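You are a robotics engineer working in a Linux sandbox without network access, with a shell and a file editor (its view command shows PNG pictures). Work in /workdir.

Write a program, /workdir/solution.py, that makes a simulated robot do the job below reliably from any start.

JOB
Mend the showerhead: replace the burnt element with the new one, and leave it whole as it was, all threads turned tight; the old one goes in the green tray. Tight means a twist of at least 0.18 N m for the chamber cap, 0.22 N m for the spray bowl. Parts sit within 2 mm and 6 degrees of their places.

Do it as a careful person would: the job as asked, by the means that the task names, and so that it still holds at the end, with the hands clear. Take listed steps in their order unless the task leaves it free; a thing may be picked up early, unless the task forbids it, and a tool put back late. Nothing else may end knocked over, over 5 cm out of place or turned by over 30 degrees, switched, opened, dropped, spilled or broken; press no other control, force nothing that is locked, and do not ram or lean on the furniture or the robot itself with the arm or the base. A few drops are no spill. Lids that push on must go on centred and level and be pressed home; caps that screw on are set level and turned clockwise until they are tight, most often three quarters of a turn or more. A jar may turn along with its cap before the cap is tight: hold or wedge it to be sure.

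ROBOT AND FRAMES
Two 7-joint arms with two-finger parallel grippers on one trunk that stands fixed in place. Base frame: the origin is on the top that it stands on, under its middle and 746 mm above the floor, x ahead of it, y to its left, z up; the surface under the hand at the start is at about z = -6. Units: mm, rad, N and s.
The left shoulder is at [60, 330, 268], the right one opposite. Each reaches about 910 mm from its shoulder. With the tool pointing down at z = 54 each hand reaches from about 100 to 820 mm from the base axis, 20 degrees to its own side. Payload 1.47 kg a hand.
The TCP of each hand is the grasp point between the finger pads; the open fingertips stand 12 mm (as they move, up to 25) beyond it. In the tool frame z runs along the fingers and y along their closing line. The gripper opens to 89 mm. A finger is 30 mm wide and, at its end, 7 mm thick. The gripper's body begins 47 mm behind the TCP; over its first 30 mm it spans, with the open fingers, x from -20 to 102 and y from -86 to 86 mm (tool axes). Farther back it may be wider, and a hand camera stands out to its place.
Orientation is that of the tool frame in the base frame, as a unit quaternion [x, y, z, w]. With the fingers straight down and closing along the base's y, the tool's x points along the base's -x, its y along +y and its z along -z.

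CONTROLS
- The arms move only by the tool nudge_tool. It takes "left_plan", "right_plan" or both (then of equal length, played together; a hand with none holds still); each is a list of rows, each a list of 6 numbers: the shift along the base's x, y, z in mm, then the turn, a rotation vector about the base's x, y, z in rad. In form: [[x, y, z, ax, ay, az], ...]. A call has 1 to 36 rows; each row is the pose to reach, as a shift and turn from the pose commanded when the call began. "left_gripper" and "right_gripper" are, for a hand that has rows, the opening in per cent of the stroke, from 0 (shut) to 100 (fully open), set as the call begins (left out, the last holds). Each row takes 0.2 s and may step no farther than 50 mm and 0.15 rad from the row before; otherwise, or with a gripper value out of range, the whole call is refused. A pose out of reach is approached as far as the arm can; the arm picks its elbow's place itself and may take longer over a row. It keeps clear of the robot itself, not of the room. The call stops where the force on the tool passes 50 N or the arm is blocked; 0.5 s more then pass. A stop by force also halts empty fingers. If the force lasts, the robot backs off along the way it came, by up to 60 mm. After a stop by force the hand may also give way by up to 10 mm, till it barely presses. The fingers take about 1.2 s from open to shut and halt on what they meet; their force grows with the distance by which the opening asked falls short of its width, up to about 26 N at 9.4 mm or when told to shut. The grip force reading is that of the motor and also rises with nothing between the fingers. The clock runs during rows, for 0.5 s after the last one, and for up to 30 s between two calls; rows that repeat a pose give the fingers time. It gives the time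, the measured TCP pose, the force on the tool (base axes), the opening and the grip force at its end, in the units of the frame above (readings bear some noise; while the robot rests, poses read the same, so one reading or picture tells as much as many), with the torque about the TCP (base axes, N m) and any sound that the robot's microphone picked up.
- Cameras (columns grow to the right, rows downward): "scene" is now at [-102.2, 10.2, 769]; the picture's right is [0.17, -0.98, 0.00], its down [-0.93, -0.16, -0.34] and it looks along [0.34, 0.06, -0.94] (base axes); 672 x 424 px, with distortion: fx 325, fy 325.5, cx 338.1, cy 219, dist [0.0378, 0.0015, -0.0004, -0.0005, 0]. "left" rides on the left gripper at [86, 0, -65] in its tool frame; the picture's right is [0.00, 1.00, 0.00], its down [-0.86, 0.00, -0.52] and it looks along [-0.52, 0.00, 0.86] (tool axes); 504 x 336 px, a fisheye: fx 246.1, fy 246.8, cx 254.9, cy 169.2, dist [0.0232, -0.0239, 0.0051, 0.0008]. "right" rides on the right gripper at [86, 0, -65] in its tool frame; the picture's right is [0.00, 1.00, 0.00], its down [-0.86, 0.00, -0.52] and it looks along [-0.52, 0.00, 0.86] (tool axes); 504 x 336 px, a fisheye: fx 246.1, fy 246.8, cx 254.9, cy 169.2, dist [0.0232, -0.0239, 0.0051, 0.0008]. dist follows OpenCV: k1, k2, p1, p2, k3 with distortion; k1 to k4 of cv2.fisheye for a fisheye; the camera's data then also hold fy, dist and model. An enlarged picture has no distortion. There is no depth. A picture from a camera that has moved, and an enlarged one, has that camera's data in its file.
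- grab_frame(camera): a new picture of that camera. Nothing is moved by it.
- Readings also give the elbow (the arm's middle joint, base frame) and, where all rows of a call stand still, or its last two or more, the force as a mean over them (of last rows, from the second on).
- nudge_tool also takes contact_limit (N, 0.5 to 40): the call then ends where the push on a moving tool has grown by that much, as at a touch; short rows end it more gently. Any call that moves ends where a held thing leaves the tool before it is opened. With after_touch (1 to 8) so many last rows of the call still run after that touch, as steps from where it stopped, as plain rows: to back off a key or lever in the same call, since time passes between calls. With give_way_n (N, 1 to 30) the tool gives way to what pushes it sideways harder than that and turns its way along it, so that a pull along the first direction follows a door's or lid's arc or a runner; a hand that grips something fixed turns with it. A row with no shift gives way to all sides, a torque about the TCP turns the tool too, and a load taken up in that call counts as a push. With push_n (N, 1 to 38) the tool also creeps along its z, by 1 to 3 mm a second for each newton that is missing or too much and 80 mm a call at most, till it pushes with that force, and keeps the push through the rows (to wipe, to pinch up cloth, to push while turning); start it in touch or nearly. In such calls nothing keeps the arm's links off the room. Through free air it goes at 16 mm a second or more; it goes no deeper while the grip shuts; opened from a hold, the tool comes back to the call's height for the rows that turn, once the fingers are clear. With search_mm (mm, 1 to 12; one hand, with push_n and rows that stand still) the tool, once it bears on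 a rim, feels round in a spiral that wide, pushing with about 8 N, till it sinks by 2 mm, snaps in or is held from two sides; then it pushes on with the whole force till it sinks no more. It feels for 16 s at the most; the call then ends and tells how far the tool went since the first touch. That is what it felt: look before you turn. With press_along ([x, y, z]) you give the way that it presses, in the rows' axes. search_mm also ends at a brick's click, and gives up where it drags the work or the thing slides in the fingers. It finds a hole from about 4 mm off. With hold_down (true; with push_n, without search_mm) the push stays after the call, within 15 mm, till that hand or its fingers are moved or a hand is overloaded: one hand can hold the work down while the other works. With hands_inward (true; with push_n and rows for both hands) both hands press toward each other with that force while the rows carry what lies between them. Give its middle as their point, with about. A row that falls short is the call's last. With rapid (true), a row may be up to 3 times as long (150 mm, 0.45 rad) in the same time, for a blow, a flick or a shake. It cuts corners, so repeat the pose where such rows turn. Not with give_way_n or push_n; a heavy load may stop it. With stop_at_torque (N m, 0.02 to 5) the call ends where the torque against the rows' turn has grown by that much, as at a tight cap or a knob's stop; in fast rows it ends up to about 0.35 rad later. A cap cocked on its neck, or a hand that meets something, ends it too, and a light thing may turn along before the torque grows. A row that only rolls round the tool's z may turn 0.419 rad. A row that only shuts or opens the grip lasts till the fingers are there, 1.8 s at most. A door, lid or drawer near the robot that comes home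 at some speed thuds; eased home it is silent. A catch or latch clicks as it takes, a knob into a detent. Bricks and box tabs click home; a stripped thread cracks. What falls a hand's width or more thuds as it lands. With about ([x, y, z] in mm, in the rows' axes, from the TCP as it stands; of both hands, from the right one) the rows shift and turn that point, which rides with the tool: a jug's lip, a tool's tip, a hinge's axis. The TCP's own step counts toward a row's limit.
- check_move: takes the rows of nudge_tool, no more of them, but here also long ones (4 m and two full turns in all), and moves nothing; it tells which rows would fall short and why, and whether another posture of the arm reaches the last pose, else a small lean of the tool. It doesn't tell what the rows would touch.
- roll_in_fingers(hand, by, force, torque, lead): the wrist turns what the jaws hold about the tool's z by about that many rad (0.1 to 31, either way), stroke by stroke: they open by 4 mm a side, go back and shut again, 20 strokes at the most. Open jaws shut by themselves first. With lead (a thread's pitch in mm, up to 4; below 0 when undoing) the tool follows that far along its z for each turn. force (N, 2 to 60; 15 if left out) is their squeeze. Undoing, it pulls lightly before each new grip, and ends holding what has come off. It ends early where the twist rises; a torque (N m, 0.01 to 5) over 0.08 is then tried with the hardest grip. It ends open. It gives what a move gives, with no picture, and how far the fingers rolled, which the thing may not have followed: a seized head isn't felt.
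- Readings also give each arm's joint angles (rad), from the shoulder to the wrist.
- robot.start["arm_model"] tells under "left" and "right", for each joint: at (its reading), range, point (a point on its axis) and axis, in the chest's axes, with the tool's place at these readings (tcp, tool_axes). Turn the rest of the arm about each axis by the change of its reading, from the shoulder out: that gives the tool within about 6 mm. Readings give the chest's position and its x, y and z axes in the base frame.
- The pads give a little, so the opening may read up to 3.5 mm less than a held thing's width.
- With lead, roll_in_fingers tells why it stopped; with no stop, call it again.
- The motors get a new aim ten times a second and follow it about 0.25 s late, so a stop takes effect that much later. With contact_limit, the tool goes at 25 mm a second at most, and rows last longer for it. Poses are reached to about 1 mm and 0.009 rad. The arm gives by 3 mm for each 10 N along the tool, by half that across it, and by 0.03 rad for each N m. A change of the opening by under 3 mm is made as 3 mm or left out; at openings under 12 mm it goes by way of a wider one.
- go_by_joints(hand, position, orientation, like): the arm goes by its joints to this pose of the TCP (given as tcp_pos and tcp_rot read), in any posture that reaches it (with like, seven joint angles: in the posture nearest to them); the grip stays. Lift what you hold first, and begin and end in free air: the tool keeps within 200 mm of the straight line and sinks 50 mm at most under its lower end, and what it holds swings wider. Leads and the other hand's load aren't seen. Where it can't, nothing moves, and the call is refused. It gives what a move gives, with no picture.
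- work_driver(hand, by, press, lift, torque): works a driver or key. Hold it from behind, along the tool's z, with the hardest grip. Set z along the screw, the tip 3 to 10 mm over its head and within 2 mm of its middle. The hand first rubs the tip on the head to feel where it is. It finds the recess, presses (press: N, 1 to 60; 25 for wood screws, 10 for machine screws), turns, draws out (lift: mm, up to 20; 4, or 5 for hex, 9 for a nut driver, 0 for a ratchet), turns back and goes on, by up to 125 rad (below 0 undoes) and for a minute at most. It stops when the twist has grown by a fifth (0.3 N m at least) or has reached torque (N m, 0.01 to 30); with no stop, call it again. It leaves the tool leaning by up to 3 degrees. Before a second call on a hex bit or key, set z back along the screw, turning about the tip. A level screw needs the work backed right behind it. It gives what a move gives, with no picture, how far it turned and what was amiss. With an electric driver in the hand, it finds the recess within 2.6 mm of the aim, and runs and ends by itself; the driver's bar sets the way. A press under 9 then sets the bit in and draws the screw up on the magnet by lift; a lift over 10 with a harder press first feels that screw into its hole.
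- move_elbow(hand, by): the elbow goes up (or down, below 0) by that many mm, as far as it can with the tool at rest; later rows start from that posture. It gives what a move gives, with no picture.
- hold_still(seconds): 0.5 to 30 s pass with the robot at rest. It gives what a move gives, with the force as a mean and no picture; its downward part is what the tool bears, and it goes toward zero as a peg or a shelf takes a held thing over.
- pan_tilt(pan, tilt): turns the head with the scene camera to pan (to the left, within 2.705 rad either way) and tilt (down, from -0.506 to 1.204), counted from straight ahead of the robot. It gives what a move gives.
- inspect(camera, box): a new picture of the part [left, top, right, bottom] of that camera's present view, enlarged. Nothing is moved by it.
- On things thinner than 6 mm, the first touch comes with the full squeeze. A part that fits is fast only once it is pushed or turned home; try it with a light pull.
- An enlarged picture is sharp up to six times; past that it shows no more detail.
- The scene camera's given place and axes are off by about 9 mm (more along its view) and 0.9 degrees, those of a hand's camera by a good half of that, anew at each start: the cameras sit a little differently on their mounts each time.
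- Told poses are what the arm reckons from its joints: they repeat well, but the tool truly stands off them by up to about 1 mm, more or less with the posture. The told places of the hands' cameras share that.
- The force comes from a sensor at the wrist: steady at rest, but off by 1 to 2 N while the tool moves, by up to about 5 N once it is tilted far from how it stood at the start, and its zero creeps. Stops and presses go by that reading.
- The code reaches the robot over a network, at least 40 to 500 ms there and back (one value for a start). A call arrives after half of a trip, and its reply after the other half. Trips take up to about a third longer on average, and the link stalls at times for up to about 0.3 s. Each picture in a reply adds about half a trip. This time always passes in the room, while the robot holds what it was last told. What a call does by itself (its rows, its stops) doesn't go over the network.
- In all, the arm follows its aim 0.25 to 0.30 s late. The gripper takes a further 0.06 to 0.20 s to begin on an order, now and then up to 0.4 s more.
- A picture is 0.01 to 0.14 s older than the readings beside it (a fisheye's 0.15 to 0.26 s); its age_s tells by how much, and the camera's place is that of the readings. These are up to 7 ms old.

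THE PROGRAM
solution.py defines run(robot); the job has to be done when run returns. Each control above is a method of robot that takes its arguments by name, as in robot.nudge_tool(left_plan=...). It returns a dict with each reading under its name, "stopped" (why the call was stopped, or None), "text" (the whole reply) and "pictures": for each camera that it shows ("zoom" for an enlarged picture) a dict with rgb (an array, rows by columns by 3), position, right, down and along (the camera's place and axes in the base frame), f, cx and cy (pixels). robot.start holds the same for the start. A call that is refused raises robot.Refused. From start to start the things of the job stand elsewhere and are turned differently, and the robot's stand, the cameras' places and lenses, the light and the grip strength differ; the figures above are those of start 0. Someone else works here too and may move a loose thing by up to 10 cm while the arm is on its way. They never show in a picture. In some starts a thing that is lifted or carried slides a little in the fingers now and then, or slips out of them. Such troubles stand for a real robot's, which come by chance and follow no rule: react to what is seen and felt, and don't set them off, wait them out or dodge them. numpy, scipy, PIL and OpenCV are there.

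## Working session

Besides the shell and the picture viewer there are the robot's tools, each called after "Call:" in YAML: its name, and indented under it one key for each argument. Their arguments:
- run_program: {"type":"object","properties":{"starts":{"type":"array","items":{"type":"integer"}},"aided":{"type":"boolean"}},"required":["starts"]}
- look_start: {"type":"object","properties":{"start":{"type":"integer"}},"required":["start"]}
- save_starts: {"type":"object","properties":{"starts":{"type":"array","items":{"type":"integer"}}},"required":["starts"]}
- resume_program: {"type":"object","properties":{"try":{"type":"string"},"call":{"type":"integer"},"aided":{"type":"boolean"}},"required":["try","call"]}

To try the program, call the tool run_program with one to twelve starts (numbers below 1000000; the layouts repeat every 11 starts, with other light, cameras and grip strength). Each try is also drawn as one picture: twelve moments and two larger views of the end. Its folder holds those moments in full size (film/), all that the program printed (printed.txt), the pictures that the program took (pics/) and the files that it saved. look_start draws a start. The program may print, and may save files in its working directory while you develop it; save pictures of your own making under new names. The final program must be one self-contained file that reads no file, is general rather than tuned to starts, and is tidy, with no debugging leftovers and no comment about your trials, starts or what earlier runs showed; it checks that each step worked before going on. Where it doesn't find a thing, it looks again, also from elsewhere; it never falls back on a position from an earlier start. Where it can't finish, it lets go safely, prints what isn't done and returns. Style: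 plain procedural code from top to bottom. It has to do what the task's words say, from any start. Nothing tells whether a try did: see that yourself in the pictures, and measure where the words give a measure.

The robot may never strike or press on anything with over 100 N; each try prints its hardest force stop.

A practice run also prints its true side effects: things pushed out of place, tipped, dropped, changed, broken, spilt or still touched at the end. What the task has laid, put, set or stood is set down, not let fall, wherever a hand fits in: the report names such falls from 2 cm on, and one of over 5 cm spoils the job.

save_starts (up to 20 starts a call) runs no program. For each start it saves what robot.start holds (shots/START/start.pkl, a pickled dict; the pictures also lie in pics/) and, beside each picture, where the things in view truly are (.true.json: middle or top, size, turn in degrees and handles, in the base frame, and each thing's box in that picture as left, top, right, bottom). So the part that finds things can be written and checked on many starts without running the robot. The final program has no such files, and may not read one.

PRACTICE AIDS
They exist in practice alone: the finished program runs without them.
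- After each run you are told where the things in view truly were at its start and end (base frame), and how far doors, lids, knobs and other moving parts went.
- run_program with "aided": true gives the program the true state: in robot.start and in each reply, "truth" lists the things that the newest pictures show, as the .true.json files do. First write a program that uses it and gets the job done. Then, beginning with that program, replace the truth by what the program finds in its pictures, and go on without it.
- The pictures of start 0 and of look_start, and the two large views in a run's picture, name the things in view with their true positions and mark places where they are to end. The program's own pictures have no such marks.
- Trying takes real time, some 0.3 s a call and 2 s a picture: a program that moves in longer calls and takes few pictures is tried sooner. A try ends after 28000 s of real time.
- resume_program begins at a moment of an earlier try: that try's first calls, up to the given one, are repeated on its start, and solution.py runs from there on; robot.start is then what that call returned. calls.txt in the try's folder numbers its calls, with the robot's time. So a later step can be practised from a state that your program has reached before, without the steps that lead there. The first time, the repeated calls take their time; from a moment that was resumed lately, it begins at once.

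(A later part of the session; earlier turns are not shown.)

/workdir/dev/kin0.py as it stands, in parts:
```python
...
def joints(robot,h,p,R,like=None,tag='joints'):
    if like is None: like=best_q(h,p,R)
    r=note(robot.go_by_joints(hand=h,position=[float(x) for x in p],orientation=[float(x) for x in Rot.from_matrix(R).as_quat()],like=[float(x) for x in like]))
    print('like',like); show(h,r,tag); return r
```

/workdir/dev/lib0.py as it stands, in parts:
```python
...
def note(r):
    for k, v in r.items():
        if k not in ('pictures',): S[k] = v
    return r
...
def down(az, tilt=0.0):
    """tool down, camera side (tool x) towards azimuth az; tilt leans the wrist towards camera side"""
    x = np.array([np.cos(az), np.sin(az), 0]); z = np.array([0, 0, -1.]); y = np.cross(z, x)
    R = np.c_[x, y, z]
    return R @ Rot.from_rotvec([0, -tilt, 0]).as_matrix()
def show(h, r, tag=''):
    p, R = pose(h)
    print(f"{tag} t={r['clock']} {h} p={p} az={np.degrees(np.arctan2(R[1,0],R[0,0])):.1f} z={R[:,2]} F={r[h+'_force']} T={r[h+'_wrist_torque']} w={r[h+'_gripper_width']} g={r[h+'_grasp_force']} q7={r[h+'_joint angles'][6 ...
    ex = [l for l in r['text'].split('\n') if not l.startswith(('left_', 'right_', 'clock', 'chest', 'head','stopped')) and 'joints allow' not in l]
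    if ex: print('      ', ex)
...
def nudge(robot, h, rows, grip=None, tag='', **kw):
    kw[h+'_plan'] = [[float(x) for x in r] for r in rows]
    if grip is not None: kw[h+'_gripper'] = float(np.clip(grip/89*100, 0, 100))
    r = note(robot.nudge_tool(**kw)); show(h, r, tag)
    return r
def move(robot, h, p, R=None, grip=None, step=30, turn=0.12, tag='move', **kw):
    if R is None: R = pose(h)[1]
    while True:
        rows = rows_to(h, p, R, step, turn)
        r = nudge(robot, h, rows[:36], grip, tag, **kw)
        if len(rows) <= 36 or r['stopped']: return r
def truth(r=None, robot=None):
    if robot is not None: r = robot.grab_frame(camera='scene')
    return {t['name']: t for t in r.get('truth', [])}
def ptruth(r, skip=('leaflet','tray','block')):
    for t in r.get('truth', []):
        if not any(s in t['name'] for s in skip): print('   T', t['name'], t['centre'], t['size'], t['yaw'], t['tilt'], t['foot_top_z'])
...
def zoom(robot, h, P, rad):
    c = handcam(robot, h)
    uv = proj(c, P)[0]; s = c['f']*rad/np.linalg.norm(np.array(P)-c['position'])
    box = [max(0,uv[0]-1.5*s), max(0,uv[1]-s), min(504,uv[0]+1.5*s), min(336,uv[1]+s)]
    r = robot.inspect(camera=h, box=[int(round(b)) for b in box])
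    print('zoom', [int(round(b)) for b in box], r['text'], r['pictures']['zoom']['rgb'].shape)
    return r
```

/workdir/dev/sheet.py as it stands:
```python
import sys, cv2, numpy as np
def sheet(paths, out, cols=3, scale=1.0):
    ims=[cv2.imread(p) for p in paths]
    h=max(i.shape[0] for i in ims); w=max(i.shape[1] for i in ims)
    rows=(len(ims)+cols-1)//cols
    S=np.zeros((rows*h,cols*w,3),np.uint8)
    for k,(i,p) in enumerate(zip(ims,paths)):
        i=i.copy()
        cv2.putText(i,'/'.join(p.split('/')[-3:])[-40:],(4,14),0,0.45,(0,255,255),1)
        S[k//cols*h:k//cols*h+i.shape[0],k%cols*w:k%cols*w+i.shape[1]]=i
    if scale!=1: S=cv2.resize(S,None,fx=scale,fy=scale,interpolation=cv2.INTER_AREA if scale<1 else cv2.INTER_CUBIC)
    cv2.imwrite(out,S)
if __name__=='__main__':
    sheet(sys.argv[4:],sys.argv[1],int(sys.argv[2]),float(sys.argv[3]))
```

Call:
resume_program:
  try: "005_start0"
  call: 28
  aided: true

```text
start 0: the program ran to its end; ended at 97 s after 29 calls; force stops 0; side effects: shower body is still touched; shower bowl is still touched; picture: runs/006_start0/film.png
truly, at the start (base frame, mm): showerhead body middle [184.0, 90.0, 25.0], turned -102.0 degrees; new element middle [287.0, 79.0, 25.0], turned -155.0 degrees; spray bowl middle [176.0, 53.0, 84.0], turned -102.0 degrees; green tray top [107.0, -146.0, -2.0], turned -124.0 degrees; showerhead leaflet middle [458.0, 41.0, 127.0], turned -102.0 degrees; small wooden block middle [236.0, -103.0, 1.0], turned -97.0 degrees; tray middle [107.0, -146.0, 8.0], turned -124.0 degrees
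truly, at the end (base frame, mm): showerhead body middle [180.0, 90.0, 26.0], turned -101.0 degrees; new element middle [287.0, 79.0, 25.0], turned -155.0 degrees; chamber cap middle [173.0, 52.0, 74.0], turned -101.0 degrees; spray bowl middle [177.0, 55.0, 164.0], turned 142.0 degrees; green tray top [107.0, -146.0, -2.0], turned -124.0 degrees; small wooden block middle [236.0, -103.0, 1.0], turned -97.0 degrees; showerhead leaflet middle [458.0, 41.0, 127.0], turned -102.0 degrees; tray middle [107.0, -146.0, 8.0], turned -124.0 degrees
7.9 z=[-0.007 -0.005 -1.   ] F=[-1.5, -0.7, -3.3] T=[-0.03, 0.32, -0.03] w=11.9 g=26.0 q7=-2.257 stop=None
   T spray bowl [176.0, 53.0, 90.0] [118.0, 118.0, 89.0] -68.0 1 [44.0, 135.0]
 t=74.4 right p=[175.7  52.2 149.8] az=-127.8 z=[-0.005 -0.007 -1.   ] F=[-1.6, -2.6, -3.6] T=[-0.25, 0.32, -0.03] w=11.9 g=26.0 q7=-2.777 stop=None
   T spray bowl [176.0, 53.0, 90.0] [118.0, 118.0, 89.0] -38.0 1 [45.0, 136.0]
 t=76.5 right p=[175.3  52.2 149.2] az=-127.7 z=[-0.01  -0.007 -1.   ] F=[0.2, -0.3, -0.2] T=[0.03, 0.02, 0.0] w=29.6 g=0.1 q7=-2.784 stop=None
 t=79.7 right p=[175.6  53.5 150.8] az=52.2 z=[-0.003 -0.004 -1.   ] F=[0.0, 0.0, 0.0] T=[0.0, 0.0, 0.0] w=29.6 g=0.1 q7=0.328 stop=None
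 t=81.3 right p=[175.3  53.9 151.1] az=52.2 z=[-0.004 -0.002 -1.   ] F=[-1.2, 1.2, -0.3] T=[0.04, 0.01, 0.03] w=11.9 g=25.8 q7=0.326 stop=None
 t=83.2 right p=[175.1  53.4 151.7] az=82.1 z=[-0.003  0.    -1.   ] F=[-1.0, 2.1, -2.3] T=[0.05, -0.05, -0.04] w=11.9 g=26.2 q7=-0.194 stop=None
   T spray bowl [174.0, 51.0, 89.0] [118.0, 118.0, 89.0] -8.0 0 [44.0, 134.0]
 t=85.2 right p=[175.2  53.1 152.1] az=111.9 z=[-0.006  0.002 -1.   ] F=[-2.4, 2.6, -2.0] T=[0.07, -0.01, -0.04] w=11.9 g=25.9 q7=-0.714 stop=None
   T spray bowl [176.0, 51.0, 90.0] [118.0, 118.0, 89.0] 22.0 1 [44.0, 135.0]
 t=87.1 right p=[174.8  53.2 152.7] az=142.2 z=[-0.006  0.    -1.   ] F=[-2.7, 0.8, -3.0] T=[0.12, 0.12, -0.01] w=11.9 g=25.1 q7=-1.239 stop=None
   T spray bowl [176.0, 52.0, 90.0] [118.0, 118.0, 89.0] 52.0 1 [45.0, 135.0]
 t=89.1 right p=[175.7  52.4 153.8] az=172.0 z=[-0.008  0.001 -1.   ] F=[-3.0, -0.5, -1.5] T=[0.04, 0.22, -0.01] w=11.9 g=26.2 q7=-1.758 stop=None
   T spray bowl [177.0, 52.0, 91.0] [118.0, 118.0, 89.0] 82.0 1 [46.0, 137.0]
 t=91.0 right p=[175.4  52.2 154.8] az=-157.7 z=[-0.006 -0.003 -1.   ] F=[-2.9, -1.8, -1.8] T=[0.01, 0.22, 0.0] w=11.9 g=26.1 q7=-2.281 stop=None
   T spray bowl [177.0, 53.0, 92.0] [118.0, 118.0, 89.0] 112.0 1 [47.0, 138.0]
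 t=93.0 right p=[175.3  53.2 156.9] az=-127.7 z=[-0.    -0.004 -1.   ] F=[-1.1, -1.0, -0.3] T=[0.04, 0.17, -0.01] w=11.9 g=25.8 q7=-2.779 stop=None
   T spray bowl [176.0, 55.0, 94.0] [118.0, 118.0, 89.0] 142.0 1 [49.0, 140.0]
 t=96.5 right p=[175.2  53.4 226.9] az=-127.7 z=[ 0.004 -0.    -1.   ] F=[-0.3, -0.4, -1.6] T=[0.06, -0.05, 0.0] w=11.9 g=25.9 q7=-2.779 stop=None
   T showerhead body [180.0, 90.0, 26.0] [185.0, 108.0, 62.0] -101.0 0 [-6.0, 57.0]
   T spray bowl [177.0, 55.0, 164.0] [118.0, 118.0, 89.0] 142.0 0 [119.0, 209.0]
```

```bash
cd /workdir && head -34 runs/006_start0/printed.txt | cut -c1-130 | sed 's/\[118.0, 118.0, 89.0\]//'; tail -3 runs/006_start0/calls.txt
```

```text
 t=39.5 right p=[175.5  53.1 140.7] az=-128.0 z=[ 0.  0. -1.] F=[-0.2, -0.4, -0.1] T=[0.05, -0.04, 0.0] w=30.4 g=0.0 q7=-2.766 sto
 t=42.6 right p=[175.5  52.8 141.2] az=52.1 z=[-0.004 -0.006 -1.   ] F=[-0.3, -0.2, -0.1] T=[0.03, -0.04, 0.0] w=30.4 g=0.0 q7=0.3
 t=44.1 right p=[175.2  53.4 141.4] az=52.2 z=[-0.002 -0.005 -1.   ] F=[-1.3, 1.2, -0.1] T=[0.02, -0.03, 0.03] w=11.9 g=25.8 q7=0.
 t=46.1 right p=[175.7  53.2 141.9] az=82.1 z=[-0.003 -0.005 -1.   ] F=[-2.2, 1.1, -2.5] T=[0.01, 0.06, 0.03] w=11.9 g=25.3 q7=-0.
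   T spray bowl [175.0, 52.0, 85.0]  -8.0 0 [40.0, 130.0]
 t=48.1 right p=[175.6  53.3 142.3] az=112.2 z=[-0.004 -0.007 -1.   ] F=[-2.2, 0.8, -2.8] T=[0.05, 0.05, 0.02] w=11.9 g=26.5 q7=-0
   T spray bowl [176.0, 53.0, 85.0]  22.0 0 [40.0, 131.0]
 t=50.0 right p=[175.7  53.2 143. ] az=141.9 z=[-0.004 -0.005 -1.   ] F=[-2.5, 0.2, -3.2] T=[0.02, 0.12, 0.01] w=11.9 g=25.4 q7=-1
   T spray bowl [176.0, 53.0, 86.0]  52.0 1 [41.0, 131.0]
 t=51.9 right p=[175.5  53.2 143.7] az=171.9 z=[-0.002 -0.004 -1.   ] F=[-2.1, -0.1, -3.7] T=[0.01, 0.25, 0.01] w=11.9 g=26.1 q7=-
   T spray bowl [176.0, 53.0, 87.0]  82.0 1 [42.0, 132.0]
 t=53.9 right p=[175.1  52.8 144. ] az=-158.1 z=[-0.001 -0.004 -1.   ] F=[-1.8, -0.6, -2.6] T=[-0.02, 0.24, -0.01] w=11.9 g=25.9 q
   T spray bowl [176.0, 53.0, 87.0]  112.0 1 [42.0, 132.0]
 t=55.8 right p=[175.5  53.2 144.8] az=-128.0 z=[-0.002 -0.005 -1.   ] F=[-1.2, -1.0, -4.2] T=[-0.13, 0.24, -0.01] w=11.9 g=25.9 q
   T spray bowl [176.0, 54.0, 88.0]  142.0 1 [43.0, 133.0]
 t=58.0 right p=[175.2  52.8 143.9] az=-128.2 z=[-0.005 -0.003 -1.   ] F=[-0.1, 0.0, -0.5] T=[-0.01, -0.02, 0.0] w=30.4 g=0.1 q7=-
 t=61.2 right p=[176.   53.5 146.2] az=52.0 z=[-0.004 -0.002 -1.   ] F=[0.2, 0.1, -0.2] T=[-0.01, 0.03, 0.0] w=30.4 g=0.1 q7=0.337
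 t=62.7 right p=[175.6  53.5 146. ] az=52.1 z=[-0.004  0.    -1.   ] F=[-0.5, 2.5, -0.3] T=[0.05, 0.0, 0.04] w=11.9 g=26.0 q7=0.33
 t=64.7 right p=[175.5  53.3 146.5] az=82.2 z=[-0.006  0.    -1.   ] F=[-1.9, 3.3, -0.3] T=[0.04, 0.06, -0.03] w=11.9 g=25.8 q7=-0
   T spray bowl [175.0, 52.0, 87.0]  172.0 0 [42.0, 132.0]
 t=66.6 right p=[175.1  53.3 147. ] az=111.8 z=[-0.004 -0.002 -1.   ] F=[-1.1, 2.5, -1.3] T=[0.08, 0.1, -0.05] w=11.9 g=25.7 q7=-0
   T spray bowl [176.0, 52.0, 87.0]  -158.0 0 [42.0, 132.0]
 t=68.5 right p=[175.2  53.  147.4] az=142.0 z=[-0.005 -0.002 -1.   ] F=[-1.4, 2.4, -2.7] T=[0.11, 0.12, -0.04] w=11.9 g=25.7 q7=-
   T spray bowl [176.0, 52.0, 88.0]  -128.0 1 [43.0, 133.0]
 t=70.5 right p=[175.1  52.9 148.8] az=172.2 z=[-0.01  -0.003 -1.   ] F=[-2.7, 0.3, -4.9] T=[-0.04, 0.17, 0.0] w=11.9 g=25.9 q7=-1
   T spray bowl [176.0, 52.0, 89.0]  -98.0 1 [44.0, 135.0]
 t=72.4 right p=[174.8  52.7 149.2] az=-157.9 z=[-0.007 -0.005 -1.   ] F=[-1.5, -0.7, -3.3] T=[-0.03, 0.32, -0.03] w=11.9 g=26.0 q
   T spray bowl [176.0, 53.0, 90.0]  -68.0 1 [44.0, 135.0]
 t=74.4 right p=[175.7  52.2 149.8] az=-127.8 z=[-0.005 -0.007 -1.   ] F=[-1.6, -2.6, -3.6] T=[-0.25, 0.32, -0.03] w=11.9 g=26.0 q
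   T spray bowl [176.0, 53.0, 90.0]  -38.0 1 [45.0, 136.0]
 t=76.5 right p=[175.3  52.2 149.2] az=-127.7 z=[-0.01  -0.007 -1.   ] F=[0.2, -0.3, -0.2] T=[0.03, 0.02, 0.0] w=29.6 g=0.1 q7=-2.
 t=79.7 right p=[175.6  53.5 150.8] az=52.2 z=[-0.003 -0.004 -1.   ] F=[0.0, 0.0, 0.0] T=[0.0, 0.0, 0.0] w=29.6 g=0.1 q7=0.328 sto
 t=81.3 right p=[175.3  53.9 151.1] az=52.2 z=[-0.004 -0.002 -1.   ] F=[-1.2, 1.2, -0.3] T=[0.04, 0.01, 0.03] w=11.9 g=25.8 q7=0.3
 t=83.2 right p=[175.1  53.4 151.7] az=82.1 z=[-0.003  0.    -1.   ] F=[-1.0, 2.1, -2.3] T=[0.05, -0.05, -0.04] w=11.9 g=26.2 q7=-
55 93.0 s nudge_tool
56 96.5 s nudge_tool
57 96.7 s grab_frame
```

```bash
cd /workdir && cat > dev/e4.py <<'E'
def run(robot):
    note(robot.start); h='right'
    sk=('leaflet','tray','block','new')
    move(robot,h,[200,-60,230],down(np.radians(-170)))
    move(robot,h,[330,-280,200],down(np.radians(180)))
    move(robot,h,[330,-280,110],down(np.radians(180)))
    r=move(robot,h,[330,-280,85],down(np.radians(180)),contact_limit=2); ptruth(r,sk)
    nudge(robot,h,[[0]*6],grip=40)
    move(robot,h,[330,-280,200])
    robot.grab_frame(camera=h)
    r=robot.inspect(camera='scene',box=[305,185,375,245]); ptruth(r,sk)
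    joints(robot,h,[174,52,150],down(np.radians(170)))
    r=zoom(robot,h,[174,52,80],40); ptruth(r,sk)
    joints(robot,h,[174,-20,130],down(np.radians(-90),0.6))
    r=zoom(robot,h,[174,52,60],45); ptruth(r,sk)
    joints(robot,h,[174,52,150],down(np.radians(170)))
E
cat dev/lib0.py dev/kin0.py dev/e4.py > solution.py
```

```text
(no output)
```

Call:
resume_program:
  try: "006_start0"
  call: 57
  aided: true

```text
start 0: the program ran to its end; ended at 122 s after 13 calls; force stops 0; side effects: shower body is still touched; picture: runs/007_start0/film.png
truly, at the start (base frame, mm): showerhead body middle [184.0, 90.0, 25.0], turned -102.0 degrees; new element middle [287.0, 79.0, 25.0], turned -155.0 degrees; spray bowl middle [176.0, 53.0, 84.0], turned -102.0 degrees; green tray top [107.0, -146.0, -2.0], turned -124.0 degrees; showerhead leaflet middle [458.0, 41.0, 127.0], turned -102.0 degrees; small wooden block middle [236.0, -103.0, 1.0], turned -97.0 degrees; tray middle [107.0, -146.0, 8.0], turned -124.0 degrees
truly, at the end (base frame, mm): showerhead body middle [180.0, 90.0, 25.0], turned -101.0 degrees; new element middle [287.0, 79.0, 25.0], turned -155.0 degrees; baffle disc middle [173.0, 52.0, 98.0], turned -101.0 degrees; chamber cap middle [173.0, 52.0, 74.0], turned -101.0 degrees; spray bowl middle [333.0, -279.0, 39.0], turned 90.0 degrees; green tray top [107.0, -146.0, -2.0], turned -124.0 degrees; small wooden block middle [236.0, -103.0, 1.0], turned -97.0 degrees; tray middle [107.0, -146.0, 8.0], turned -124.0 degrees; showerhead leaflet middle [458.0, 41.0, 127.0], turned -102.0 degrees
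.004  0.002 -1.   ] F=[-0.7, -0.4, -1.8] T=[0.06, -0.09, 0.0] w=11.9 g=26.1 q7=-2.658 stop=stopped in row 1 (right hand): the force on the tool changed by as much as was asked; the commanded pose now l
   T showerhead body [180.0, 90.0, 25.0] [185.0, 108.0, 62.0] -101.0 0 [-6.0, 57.0]
   T chamber cap [173.0, 52.0, 74.0] [52.0, 52.0, 55.0] -101.0 0 [46.0, 101.0]
   T spray bowl [333.0, -279.0, 39.0] [118.0, 118.0, 89.0] 90.0 0 [-6.0, 84.0]
 t=106.0 right p=[ 330.6 -279.4  101.7] az=-180.0 z=[-0.004  0.002 -1.   ] F=[-0.4, -0.3, -0.1] T=[0.04, -0.06, 0.0] w=39.7 g=0.1 q7=-2.658 stop=None
move t=107.5 right p=[ 329.6 -279.9  200.7] az=-180.0 z=[-0.002  0.002 -1.   ] F=[-0.2, -0.6, -0.1] T=[0.09, -0.04, -0.01] w=39.7 g=0.2 q7=-2.656 stop=None
   T showerhead body [180.0, 90.0, 25.0] [185.0, 108.0, 62.0] -101.0 0 [-6.0, 57.0]
   T baffle disc [173.0, 52.0, 98.0] [56.0, 56.0, 17.0] -101.0 0 [89.0, 106.0]
   T chamber cap [173.0, 52.0, 74.0] [52.0, 52.0, 55.0] -101.0 0 [46.0, 101.0]
   T spray bowl [333.0, -279.0, 39.0] [118.0, 118.0, 89.0] 90.0 0 [-6.0, 83.0]
like [ 1.218 -0.129  0.062  2.422  0.011  0.848 -1.695]
joints t=110.2 right p=[172.6  52.6 149.7] az=170.1 z=[-0.001 -0.006 -1.   ] F=[0.1, -0.2, -0.1] T=[0.04, 0.03, 0.0] w=39.7 g=0.1 q7=-1.696 stop=None
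zoom [163, 117, 347, 240] 2.54 times; it has an f, cx and cy of its own (504, 504, 3)
   T showerhead body [180.0, 90.0, 25.0] [185.0, 108.0, 62.0] -101.0 0 [-6.0, 56.0]
   T baffle disc [173.0, 52.0, 98.0] [56.0, 56.0, 17.0] -101.0 0 [89.0, 106.0]
   T chamber cap [173.0, 52.0, 74.0] [52.0, 52.0, 55.0] -101.0 0 [46.0, 101.0]
   T spray bowl [333.0, -279.0, 39.0] [118.0, 118.0, 89.0] 90.0 0 [-6.0, 83.0]
like [ 1.526 -0.642 -0.534  3.133 -0.002  0.059  2.573]
joints t=116.1 right p=[173.8 -20.1 129.6] az=-90.2 z=[-0.002  0.567 -0.824] F=[-0.7, 0.0, -0.1] T=[0.01, -0.09, -0.06] w=39.7 g=0.1 q7=2.491 stop=None
zoom [169, 121, 340, 235] 2.77 times; it has an f, cx and cy of its own (504, 504, 3)
   T showerhead body [180.0, 90.0, 25.0] [185.0, 108.0, 62.0] -101.0 0 [-6.0, 56.0]
   T baffle disc [173.0, 52.0, 98.0] [56.0, 56.0, 17.0] -101.0 0 [89.0, 106.0]
   T chamber cap [173.0, 52.0, 74.0] [52.0, 52.0, 55.0] -101.0 0 [46.0, 101.0]
   T spray bowl [333.0, -279.0, 39.0] [118.0, 118.0, 89.0] 90.0 0 [-6.0, 83.0]
like [ 1.218 -0.129  0.062  2.422  0.011  0.848 -1.695]
joints t=122.1 right p=[174.2  52.3 149.6] az=169.9 z=[ 0.  0. -1.] F=[-0.1, -0.8, -0.3] T=[0.13, -0.01, -0.01] w=39.7 g=0.1 q7=-1.688 stop=None
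```

```bash
cd /workdir && python3 dev/sheet.py pics/a.png 2 1 $(ls runs/007_start0/pics/*.png | tail -4); tail -1 runs/007_start0/calls.txt
```

```text
70 122.1 s go_by_joints
```

View /workdir/pics/a.png

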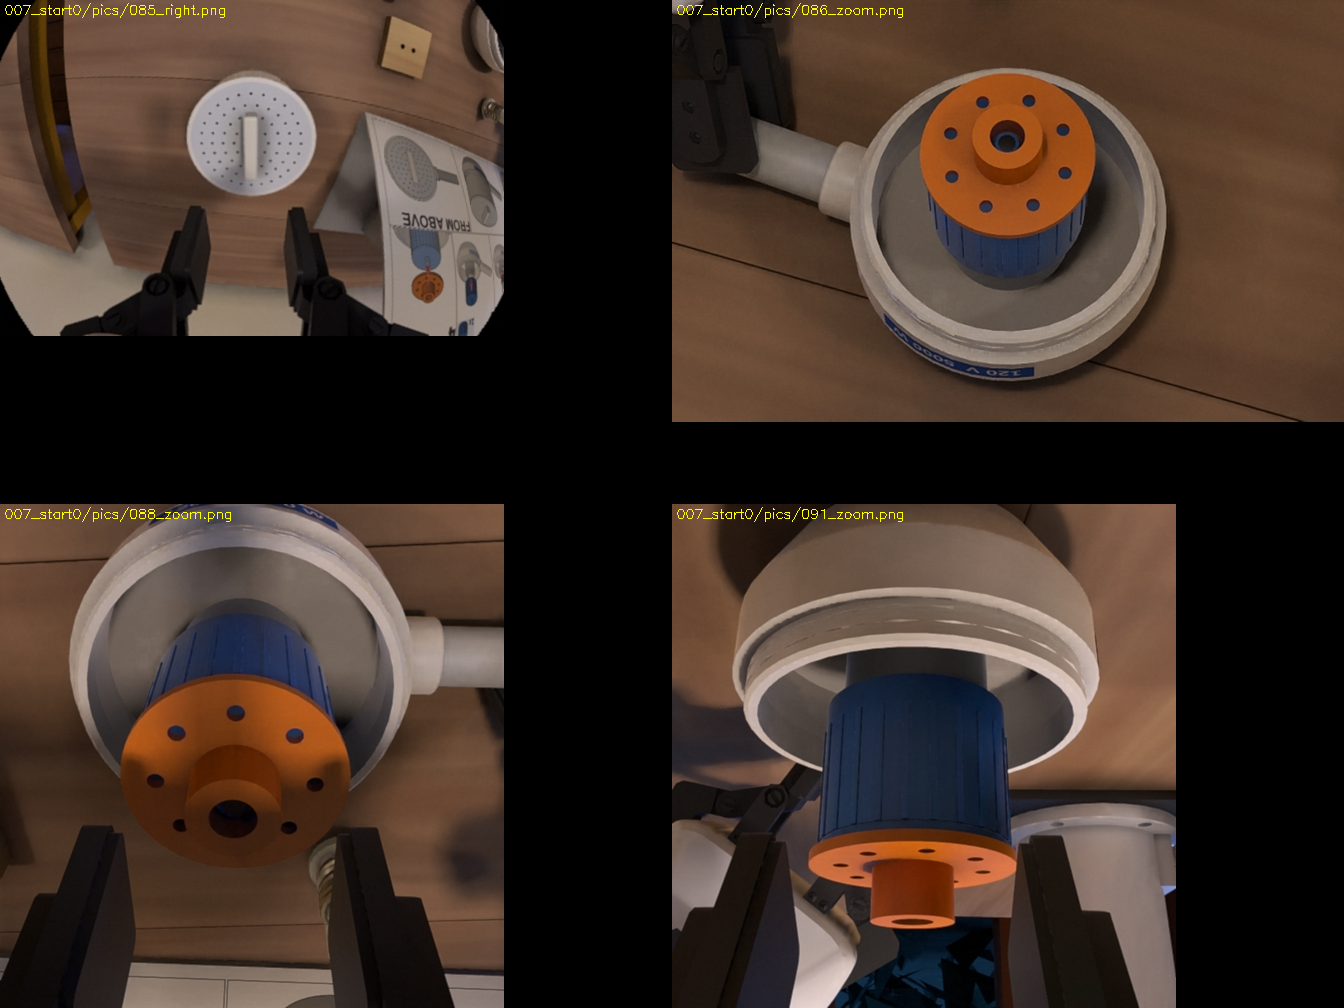

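```bash
cd /workdir && cat > dev/e5.py <<'E'
def run(robot):
    note(robot.start); h='right'
    sk=('leaflet','tray','block','new','bowl')
    R=down(np.radians(170)); c=[173.3,52]
    move(robot,h,c+[118.5],R,step=10)
    nudge(robot,h,[[0]*6],grip=0)
    for i in range(3):
        r=nudge(robot,h,[[0,0,1,0,0,0]]*3)
    r=nudge(robot,h,[[0,0,10*(k+1),0,0,0] for k in range(4)],contact_limit=8); ptruth(r,sk)
    move(robot,h,[200,-230,160],R)
    move(robot,h,[200,-230,30],R)
    r=move(robot,h,[200,-230,15],R,step=2,contact_limit=3); ptruth(r,sk)
    nudge(robot,h,[[0]*6],grip=40)
    move(robot,h,[200,-230,160],R)
    R=down(np.radians(40))
    move(robot,h,c+[160],R,grip=66)
    move(robot,h,c+[88],R,step=10)
    move(robot,h,c+[88],R,step=10)
    nudge(robot,h,[[0]*6],grip=0)
    for i in range(6):
        r=nudge(robot,h,[[0,0,0,0,0,0.04*(k+1)] for k in range(2)])
    ptruth(r,sk)
    r=note(robot.roll_in_fingers(hand=h,by=-14,force=20,lead=-3.5)); show(h,r); ptruth(r,sk)
    r=nudge(robot,h,[[0,0,10*(k+1),0,0,0] for k in range(6)],contact_limit=5); ptruth(r,sk)
E
cat dev/lib0.py dev/kin0.py dev/e5.py > solution.py
```

```text
(no output)
```

Call:
resume_program:
  try: "007_start0"
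  call: 70
  aided: true

```text
start 0: the program ran to its end; ended at 196 s after 23 calls; force stops 0; side effects: shower body is still touched; shower chamber is still touched; picture: runs/008_start0/film.png
truly, at the start (base frame, mm): showerhead body middle [184.0, 90.0, 25.0], turned -102.0 degrees; new element middle [287.0, 79.0, 25.0], turned -155.0 degrees; spray bowl middle [176.0, 53.0, 84.0], turned -102.0 degrees; green tray top [107.0, -146.0, -2.0], turned -124.0 degrees; showerhead leaflet middle [458.0, 41.0, 127.0], turned -102.0 degrees; small wooden block middle [236.0, -103.0, 1.0], turned -97.0 degrees; tray middle [107.0, -146.0, 8.0], turned -124.0 degrees
truly, at the end (base frame, mm): showerhead body middle [180.0, 90.0, 25.0], turned -101.0 degrees; new element middle [287.0, 79.0, 25.0], turned -155.0 degrees; baffle disc middle [203.0, -228.0, 3.0], turned -101.0 degrees; chamber cap middle [173.0, 52.0, 145.0], turned 87.0 degrees; spray bowl middle [333.0, -279.0, 39.0], turned 90.0 degrees; burnt element middle [173.0, 52.0, 52.0], turned -101.0 degrees; green tray top [107.0, -146.0, -2.0], turned -124.0 degrees; small wooden block middle [236.0, -103.0, 1.0], turned -97.0 degrees; tray middle [107.0, -146.0, 8.0], turned -124.0 degrees; showerhead leaflet middle [458.0, 41.0, 127.0], turned -102.0 degrees
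.564 stop=None
move t=140.2 right p=[ 199.3 -230.3  160. ] az=169.9 z=[ 0.004  0.004 -1.   ] F=[0.3, -0.1, -0.6] T=[0.01, 0.03, -0.01] w=40.0 g=0.1 q7=-1.421 stop=None
move t=144.9 right p=[174.2  52.9 160.3] az=39.9 z=[ 0.001  0.003 -1.   ] F=[-0.3, -0.9, -0.5] T=[0.14, -0.04, 0.0] w=66.1 g=0.0 q7=0.782 stop=None
move t=147.2 right p=[173.2  51.1  88.1] az=40.0 z=[ 0.002  0.001 -1.   ] F=[-0.3, -0.8, 0.0] T=[0.11, -0.05, -0.01] w=66.1 g=0.0 q7=0.586 stop=None
move t=148.2 right p=[173.2  52.2  87.7] az=40.0 z=[ 0.001  0.003 -1.   ] F=[-0.5, -0.6, 0.2] T=[0.1, -0.07, -0.01] w=66.1 g=0.1 q7=0.579 stop=None
 t=150.2 right p=[173.1  52.4  87.9] az=40.0 z=[ 0.001  0.004 -1.   ] F=[-0.7, -0.5, 0.3] T=[0.08, -0.07, 0.0] w=51.6 g=25.5 q7=0.579 stop=None
 t=151.4 right p=[173.4  52.5  87.9] az=44.0 z=[-0.001  0.002 -1.   ] F=[0.0, -1.0, 0.4] T=[0.09, 0.0, -0.33] w=51.6 g=25.4 q7=0.506 stop=None
 t=152.5 right p=[173.5  52.5  88. ] az=48.8 z=[-0.001  0.002 -1.   ] F=[-0.2, -0.8, 0.3] T=[0.05, -0.01, -0.3] w=51.6 g=25.7 q7=0.422 stop=None
 t=153.7 right p=[173.5  52.5  88. ] az=53.6 z=[-0.002  0.004 -1.   ] F=[-0.6, -1.2, 0.1] T=[0.11, -0.03, -0.22] w=51.6 g=25.7 q7=0.339 stop=None
 t=154.8 right p=[173.5  52.5  88.1] az=58.0 z=[-0.002  0.003 -1.   ] F=[-0.5, -1.0, 0.5] T=[0.09, 0.01, -0.19] w=51.6 g=25.1 q7=0.262 stop=None
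 t=155.9 right p=[173.5  52.5  88.2] az=63.0 z=[-0.001  0.002 -1.   ] F=[-0.5, -0.9, -0.3] T=[0.07, -0.04, -0.12] w=51.6 g=25.9 q7=0.175 stop=None
 t=157.1 right p=[173.3  52.6  88.2] az=67.3 z=[-0.001  0.002 -1.   ] F=[-0.4, -0.8, 0.5] T=[0.08, -0.02, -0.06] w=51.6 g=25.4 q7=0.099 stop=None
   T showerhead body [180.0, 90.0, 25.0] [185.0, 108.0, 62.0] -101.0 0 [-6.0, 56.0]
   T chamber cap [173.0, 52.0, 74.0] [52.0, 52.0, 55.0] -74.0 0 [47.0, 102.0]
 t=192.7 right p=[173.1  51.6  99.3] az=-132.1 z=[ 0.007 -0.01  -1.   ] F=[-0.1, -0.5, -0.3] T=[0.07, -0.01, -0.01] w=51.6 g=25.7 q7=-2.676 stop=it has come off its thread and is still held
       ['fingers rolled: -9.076', 'strokes: 4']
   T showerhead body [180.0, 90.0, 25.0] [185.0, 108.0, 62.0] -101.0 0 [-6.0, 56.0]
   T chamber cap [173.0, 52.0, 85.0] [52.0, 52.0, 55.0] 87.0 0 [57.0, 112.0]
 t=195.8 right p=[172.7  52.2 159.5] az=-132.1 z=[ 0.007 -0.01  -1.   ] F=[0.0, -0.6, -0.6] T=[0.09, 0.0, -0.01] w=51.6 g=25.3 q7=-2.663 stop=None
   T showerhead body [180.0, 90.0, 25.0] [185.0, 108.0, 62.0] -101.0 0 [-6.0, 56.0]
   T chamber cap [173.0, 53.0, 145.0] [52.0, 52.0, 55.0] 87.0 0 [117.0, 172.0]
```

```bash
cd /workdir && cut -c1-400 $(ls -d runs/* | tail -1)/printed.txt | head -32
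```

```text
move t=123.6 right p=[173.4  51.7 118.9] az=169.9 z=[ 0.  0. -1.] F=[-0.2, -0.4, -0.1] T=[0.06, -0.02, 0.0] w=39.7 g=0.0 q7=-1.684 stop=None
 t=124.9 right p=[173.3  51.7 118.9] az=169.9 z=[ 0.  0. -1.] F=[-0.3, -0.5, -0.1] T=[0.07, -0.03, 0.0] w=22.0 g=25.3 q7=-1.684 stop=None
 t=126.3 right p=[173.4  51.7 119.8] az=169.9 z=[ 0.  0. -1.] F=[0.0, -0.8, -0.4] T=[0.12, 0.0, 0.0] w=22.0 g=26.1 q7=-1.684 stop=None
 t=127.6 right p=[173.4  51.5 120.9] az=169.9 z=[ 0.  0. -1.] F=[0.1, -0.6, -0.4] T=[0.08, 0.02, -0.01] w=22.0 g=25.8 q7=-1.684 stop=None
 t=128.9 right p=[173.3  51.6 121.8] az=169.9 z=[ 0.  0. -1.] F=[0.0, -0.6, -0.3] T=[0.09, 0.0, 0.0] w=22.0 g=26.4 q7=-1.684 stop=None
 t=131.3 right p=[173.1  51.4 161.9] az=169.9 z=[ 0.  0. -1.] F=[0.3, -0.5, -0.2] T=[0.08, 0.04, -0.01] w=22.0 g=25.7 q7=-1.686 stop=None
   T showerhead body [180.0, 90.0, 25.0] [185.0, 108.0, 62.0] -101.0 0 [-6.0, 56.0]
   T chamber cap [173.0, 52.0, 74.0] [52.0, 52.0, 55.0] -101.0 0 [46.0, 101.0]
move t=134.2 right p=[ 199.8 -230.1  159.2] az=169.9 z=[-0.    -0.002 -1.   ] F=[-0.1, -0.4, -0.3] T=[0.06, 0.0, -0.01] w=22.0 g=25.6 q7=-2.135 stop=None
move t=136.2 right p=[ 201.6 -228.5   30.8] az=170.4 z=[-0.004 -0.002 -1.   ] F=[-0.1, -0.9, -0.2] T=[0.13, -0.01, -0.02] w=22.0 g=26.0 q7=-1.567 stop=None
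move t=137.1 right p=[ 201.8 -228.4   30.8] az=170.4 z=[-0.004 -0.002 -1.   ] F=[0.2, -0.6, -0.5] T=[0.08, 0.03, -0.01] w=22.0 g=26.0 q7=-1.564 stop=None
       ["right hand out of reach, approached as far as the arm can: row 1 (row 1: the arm would meet the robot's body; short by 3.0 mm and 0.0 rad)"]
   T showerhead body [180.0, 90.0, 25.0] [185.0, 108.0, 62.0] -101.0 0 [-6.0, 56.0]
   T chamber cap [172.0, 53.0, 74.0] [52.0, 52.0, 55.0] -101.0 0 [46.0, 101.0]
 t=138.5 right p=[ 201.8 -228.4   30.7] az=170.4 z=[-0.004 -0.002 -1.   ] F=[0.0, -0.6, -0.4] T=[0.09, 0.01, -0.01] w=40.0 g=0.1 q7=-1.564 stop=None
move t=140.2 right p=[ 199.3 -230.3  160. ] az=169.9 z=[ 0.004  0.004 -1.   ] F=[0.3, -0.1, -0.6] T=[0.01, 0.03, -0.01] w=40.0 g=0.1 q7=-1.421 stop=None
move t=144.9 right p=[174.2  52.9 160.3] az=39.9 z=[ 0.001  0.003 -1.   ] F=[-0.3, -0.9, -0.5] T=[0.14, -0.04, 0.0] w=66.1 g=0.0 q7=0.782 stop=None
move t=147.2 right p=[173.2  51.1  88.1] az=40.0 z=[ 0.002  0.001 -1.   ] F=[-0.3, -0.8, 0.0] T=[0.11, -0.05, -0.01] w=66.1 g=0.0 q7=0.586 stop=None
move t=148.2 right p=[173.2  52.2  87.7] az=40.0 z=[ 0.001  0.003 -1.   ] F=[-0.5, -0.6, 0.2] T=[0.1, -0.07, -0.01] w=66.1 g=0.1 q7=0.579 stop=None
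 t=150.2 right p=[173.1  52.4  87.9] az=40.0 z=[ 0.001  0.004 -1.   ] F=[-0.7, -0.5, 0.3] T=[0.08, -0.07, 0.0] w=51.6 g=25.5 q7=0.579 stop=None
 t=151.4 right p=[173.4  52.5  87.9] az=44.0 z=[-0.001  0.002 -1.   ] F=[0.0, -1.0, 0.4] T=[0.09, 0.0, -0.33] w=51.6 g=25.4 q7=0.506 stop=None
 t=152.5 right p=[173.5  52.5  88. ] az=48.8 z=[-0.001  0.002 -1.   ] F=[-0.2, -0.8, 0.3] T=[0.05, -0.01, -0.3] w=51.6 g=25.7 q7=0.422 stop=None
 t=153.7 right p=[173.5  52.5  88. ] az=53.6 z=[-0.002  0.004 -1.   ] F=[-0.6, -1.2, 0.1] T=[0.11, -0.03, -0.22] w=51.6 g=25.7 q7=0.339 stop=None
 t=154.8 right p=[173.5  52.5  88.1] az=58.0 z=[-0.002  0.003 -1.   ] F=[-0.5, -1.0, 0.5] T=[0.09, 0.01, -0.19] w=51.6 g=25.1 q7=0.262 stop=None
 t=155.9 right p=[173.5  52.5  88.2] az=63.0 z=[-0.001  0.002 -1.   ] F=[-0.5, -0.9, -0.3] T=[0.07, -0.04, -0.12] w=51.6 g=25.9 q7=0.175 stop=None
 t=157.1 right p=[173.3  52.6  88.2] az=67.3 z=[-0.001  0.002 -1.   ] F=[-0.4, -0.8, 0.5] T=[0.08, -0.02, -0.06] w=51.6 g=25.4 q7=0.099 stop=None
   T showerhead body [180.0, 90.0, 25.0] [185.0, 108.0, 62.0] -101.0 0 [-6.0, 56.0]
   T chamber cap [173.0, 52.0, 74.0] [52.0, 52.0, 55.0] -74.0 0 [47.0, 102.0]
 t=192.7 right p=[173.1  51.6  99.3] az=-132.1 z=[ 0.007 -0.01  -1.   ] F=[-0.1, -0.5, -0.3] T=[0.07, -0.01, -0.01] w=51.6 g=25.7 q7=-2.676 stop=it has come off its thread and is still held
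       ['fingers rolled: -9.076', 'strokes: 4']
   T showerhead body [180.0, 90.0, 25.0] [185.0, 108.0, 62.0] -101.0 0 [-6.0, 56.0]
   T chamber cap [173.0, 52.0, 85.0] [52.0, 52.0, 55.0] 87.0 0 [57.0, 112.0]
```

```bash
cd /workdir && tail -1 runs/008_start0/calls.txt; cat > dev/e6.py <<'E'
def run(robot):
    note(robot.start); h='right'
    sk=('leaflet','tray','block','new','bowl','disc')
    R=down(np.radians(180)); c=[173.3,52]
    move(robot,h,[300,-420,170],R)
    move(robot,h,[300,-420,45],R)
    r=move(robot,h,[300,-420,30],R,step=2,contact_limit=3); ptruth(r,sk)
    nudge(robot,h,[[0]*6],grip=70)
    move(robot,h,[300,-420,170],R)
    sk+=('cap',)
    R=down(np.radians(79))
    joints(robot,h,c+[140],R)
    r=zoom(robot,h,c+[60],35); ptruth(r,sk)
    r=robot.inspect(camera='scene',box=[320,195,362,230])
    top=truth(r)['burnt element']['foot_top_z'][1]
    move(robot,h,c+[140],R,grip=25)
E
cat dev/lib0.py dev/kin0.py dev/e6.py > solution.py
```

```text
93 195.8 s nudge_tool
```

Call:
resume_program:
  try: "008_start0"
  call: 93
  aided: true

```text
start 0: the program ran to its end; ended at 214 s after 9 calls; force stops 0; side effects: shower body is still touched; picture: runs/009_start0/film.png
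truly, at the start (base frame, mm): showerhead body middle [184.0, 90.0, 25.0], turned -102.0 degrees; new element middle [287.0, 79.0, 25.0], turned -155.0 degrees; spray bowl middle [176.0, 53.0, 84.0], turned -102.0 degrees; green tray top [107.0, -146.0, -2.0], turned -124.0 degrees; showerhead leaflet middle [458.0, 41.0, 127.0], turned -102.0 degrees; small wooden block middle [236.0, -103.0, 1.0], turned -97.0 degrees; tray middle [107.0, -146.0, 8.0], turned -124.0 degrees
truly, at the end (base frame, mm): showerhead body middle [180.0, 90.0, 25.0], turned -101.0 degrees; new element middle [287.0, 79.0, 25.0], turned -155.0 degrees; baffle disc middle [203.0, -228.0, 3.0], turned -101.0 degrees; chamber cap middle [301.0, -420.0, 22.0], turned 39.0 degrees; spray bowl middle [333.0, -279.0, 39.0], turned 90.0 degrees; burnt element middle [173.0, 52.0, 52.0], turned -101.0 degrees; green tray top [107.0, -146.0, -2.0], turned -124.0 degrees; small wooden block middle [236.0, -103.0, 1.0], turned -97.0 degrees; tray middle [107.0, -146.0, 8.0], turned -124.0 degrees; showerhead leaflet middle [458.0, 41.0, 127.0], turned -102.0 degrees
move t=200.1 right p=[ 300.2 -420.8  170. ] az=180.0 z=[-0.004  0.    -1.   ] F=[-0.3, -0.4, -0.1] T=[0.06, -0.03, -0.01] w=51.6 g=25.1 q7=-2.911 stop=None
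move t=201.9 right p=[ 300.  -420.2   45.3] az=-179.9 z=[ 0.002  0.    -1.   ] F=[0.1, -0.2, -0.4] T=[0.02, 0.01, 0.0] w=51.6 g=25.1 q7=-2.848 stop=None
move t=203.9 right p=[ 300.1 -419.8   36.8] az=-179.9 z=[ 0.004  0.002 -1.   ] F=[-0.3, 0.0, 0.3] T=[0.0, 0.01, -0.01] w=51.6 g=25.3 q7=-2.841 stop=stopped in row 6 (right hand): the force on the tool changed by as much as was asked; the commanded pose now l
   T showerhead body [180.0, 90.0, 25.0] [185.0, 108.0, 62.0] -101.0 0 [-6.0, 56.0]
   T chamber cap [301.0, -420.0, 22.0] [52.0, 52.0, 55.0] 39.0 1 [-6.0, 50.0]
 t=205.5 right p=[ 300.1 -419.9   36.8] az=-179.9 z=[ 0.004  0.002 -1.   ] F=[-0.1, -0.1, -0.1] T=[0.02, -0.01, 0.0] w=69.6 g=0.0 q7=-2.841 stop=None
move t=207.4 right p=[ 299.2 -419.   170.1] az=-179.9 z=[ 0.002 -0.002 -1.   ] F=[0.2, -0.4, -0.2] T=[0.06, 0.03, -0.01] w=69.6 g=0.0 q7=-2.92 stop=None
like [ 1.355 -0.111 -0.072  2.436 -0.011  0.816 -0.088]
joints t=211.5 right p=[173.1  52.5 139.7] az=79.1 z=[ 0.004  0.001 -1.   ] F=[0.2, -0.6, 0.0] T=[0.09, 0.04, 0.0] w=69.6 g=0.0 q7=-0.093 stop=None
zoom [178, 118, 332, 220] 3.13 times; it has an f, cx and cy of its own (504, 504, 3)
   T showerhead body [180.0, 90.0, 25.0] [185.0, 108.0, 62.0] -101.0 0 [-6.0, 56.0]
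   T burnt element [173.0, 53.0, 52.0] [32.0, 32.0, 62.0] -101.0 0 [21.0, 83.0]
move t=213.6 right p=[173.5  52.  139.9] az=78.9 z=[-0.006  0.001 -1.   ] F=[0.0, -0.4, 0.0] T=[0.07, 0.0, 0.0] w=25.2 g=0.1 q7=-0.103 stop=None
```

```bash
cd /workdir && D=$(ls -d runs/* | tail -1); python3 dev/sheet.py pics/a.png 2 1 $(ls $D/pics/*.png | tail -2); tail -1 $D/calls.txt
```

```text
102 213.6 s nudge_tool
```

View /workdir/pics/a.png

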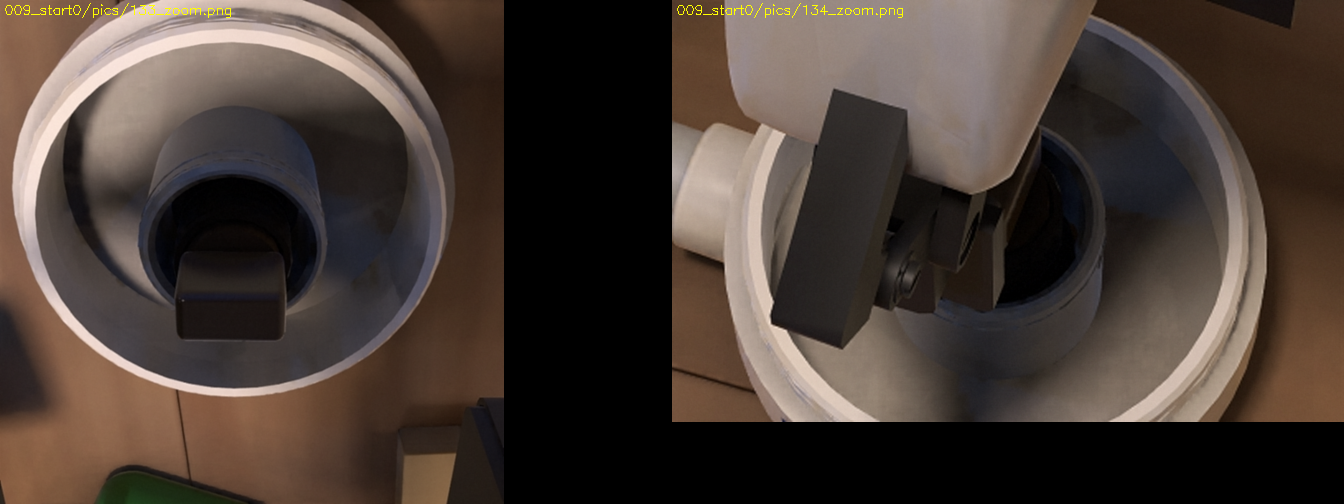

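```bash
cd /workdir && cat > dev/e7.py <<'E'
def run(robot):
    note(robot.start); h='right'
    sk=('leaflet','tray','block','new','bowl','disc','cap')
    R=down(np.radians(169)); c=[173.2,52.4]
    move(robot,h,c+[120],R)
    move(robot,h,c+[94],R,contact_limit=3)
    r=nudge(robot,h,[[0]*6],grip=0); ptruth(r,sk)
    for i in range(8):
        r=nudge(robot,h,[[0,0,1.5,0,0,0]]*3); ptruth(r,sk)
    robot.grab_frame(camera='left')
E
cat dev/lib0.py dev/kin0.py dev/e7.py > solution.py
```

```text
(no output)
```

Call:
resume_program:
  try: "009_start0"
  call: 102
  aided: true

```text
start 0: the program ran to its end; ended at 232 s after 12 calls; force stops 0; side effects: shower body is still touched; shower burnt is still touched; picture: runs/010_start0/film.png
truly, at the start (base frame, mm): showerhead body middle [184.0, 90.0, 25.0], turned -102.0 degrees; new element middle [287.0, 79.0, 25.0], turned -155.0 degrees; spray bowl middle [176.0, 53.0, 84.0], turned -102.0 degrees; green tray top [107.0, -146.0, -2.0], turned -124.0 degrees; showerhead leaflet middle [458.0, 41.0, 127.0], turned -102.0 degrees; small wooden block middle [236.0, -103.0, 1.0], turned -97.0 degrees; tray middle [107.0, -146.0, 8.0], turned -124.0 degrees
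truly, at the end (base frame, mm): showerhead body middle [180.0, 90.0, 25.0], turned -101.0 degrees; new element middle [287.0, 79.0, 25.0], turned -155.0 degrees; baffle disc middle [203.0, -228.0, 3.0], turned -101.0 degrees; chamber cap middle [301.0, -420.0, 22.0], turned 39.0 degrees; spray bowl middle [333.0, -279.0, 39.0], turned 90.0 degrees; burnt element middle [173.0, 53.0, 64.0], turned -101.0 degrees; green tray top [107.0, -146.0, -2.0], turned -124.0 degrees; small wooden block middle [236.0, -103.0, 1.0], turned -97.0 degrees; tray middle [107.0, -146.0, 8.0], turned -124.0 degrees; showerhead leaflet middle [458.0, 41.0, 127.0], turned -102.0 degrees
 0 [21.0, 83.0]
 t=221.8 right p=[173.   52.2  95.8] az=168.6 z=[ 0.     0.004 -1.   ] F=[0.0, -0.5, -0.1] T=[0.08, 0.0, 0.0] w=11.9 g=25.8 q7=-1.658 stop=None
   T showerhead body [180.0, 90.0, 25.0] [185.0, 108.0, 62.0] -101.0 0 [-6.0, 56.0]
   T burnt element [173.0, 53.0, 54.0] [32.0, 32.0, 62.0] -101.0 0 [23.0, 85.0]
 t=223.1 right p=[172.9  52.2  96.6] az=168.6 z=[ 0.     0.002 -1.   ] F=[0.0, -0.5, -0.2] T=[0.08, 0.0, 0.0] w=11.9 g=26.4 q7=-1.658 stop=None
   T showerhead body [180.0, 90.0, 25.0] [185.0, 108.0, 62.0] -101.0 0 [-6.0, 56.0]
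   T burnt element [173.0, 53.0, 55.0] [32.0, 32.0, 62.0] -101.0 0 [24.0, 86.0]
 t=224.5 right p=[172.9  52.1  98.5] az=168.6 z=[ 0.     0.002 -1.   ] F=[0.1, -0.6, -0.2] T=[0.08, 0.02, -0.01] w=11.9 g=26.1 q7=-1.658 stop=None
   T showerhead body [180.0, 90.0, 25.0] [185.0, 108.0, 62.0] -101.0 0 [-6.0, 56.0]
   T burnt element [173.0, 52.0, 57.0] [32.0, 32.0, 62.0] -101.0 0 [26.0, 88.0]
 t=225.9 right p=[172.8  52.2 100.3] az=168.6 z=[ 0.     0.004 -1.   ] F=[-0.2, -0.2, -0.4] T=[0.02, -0.02, -0.01] w=11.9 g=26.3 q7=-1.658 stop=None
   T showerhead body [180.0, 90.0, 25.0] [185.0, 108.0, 62.0] -101.0 0 [-6.0, 56.0]
   T burnt element [173.0, 52.0, 59.0] [32.0, 32.0, 62.0] -101.0 0 [28.0, 90.0]
 t=227.2 right p=[173.   52.1 100.8] az=168.6 z=[ 0.     0.002 -1.   ] F=[-0.1, -0.5, -0.5] T=[0.07, -0.01, -0.01] w=11.9 g=25.5 q7=-1.658 stop=None
   T showerhead body [180.0, 90.0, 25.0] [185.0, 108.0, 62.0] -101.0 0 [-6.0, 56.0]
   T burnt element [173.0, 52.0, 59.0] [32.0, 32.0, 62.0] -101.0 0 [28.0, 90.0]
 t=228.6 right p=[172.6  52.9 103. ] az=168.6 z=[ 0.     0.002 -1.   ] F=[0.0, -0.2, -0.4] T=[0.03, 0.0, -0.01] w=11.9 g=25.9 q7=-1.656 stop=None
   T showerhead body [180.0, 90.0, 25.0] [185.0, 108.0, 62.0] -101.0 0 [-6.0, 56.0]
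   T burnt element [173.0, 53.0, 61.0] [32.0, 32.0, 62.0] -101.0 0 [30.0, 92.0]
 t=229.9 right p=[172.7  52.9 104.8] az=168.6 z=[ 0.     0.002 -1.   ] F=[0.2, -0.7, -0.5] T=[0.1, 0.04, -0.01] w=11.9 g=26.2 q7=-1.656 stop=None
   T showerhead body [180.0, 90.0, 25.0] [185.0, 108.0, 62.0] -101.0 0 [-6.0, 56.0]
   T burnt element [173.0, 53.0, 63.0] [32.0, 32.0, 62.0] -101.0 0 [32.0, 94.0]
 t=231.2 right p=[172.7  52.8 105.6] az=168.6 z=[ 0.     0.002 -1.   ] F=[0.0, -0.5, -0.8] T=[0.08, 0.01, -0.01] w=11.9 g=26.0 q7=-1.656 stop=None
   T showerhead body [180.0, 90.0, 25.0] [185.0, 108.0, 62.0] -101.0 0 [-6.0, 56.0]
   T burnt element [173.0, 53.0, 64.0] [32.0, 32.0, 62.0] -101.0 0 [33.0, 95.0]
```

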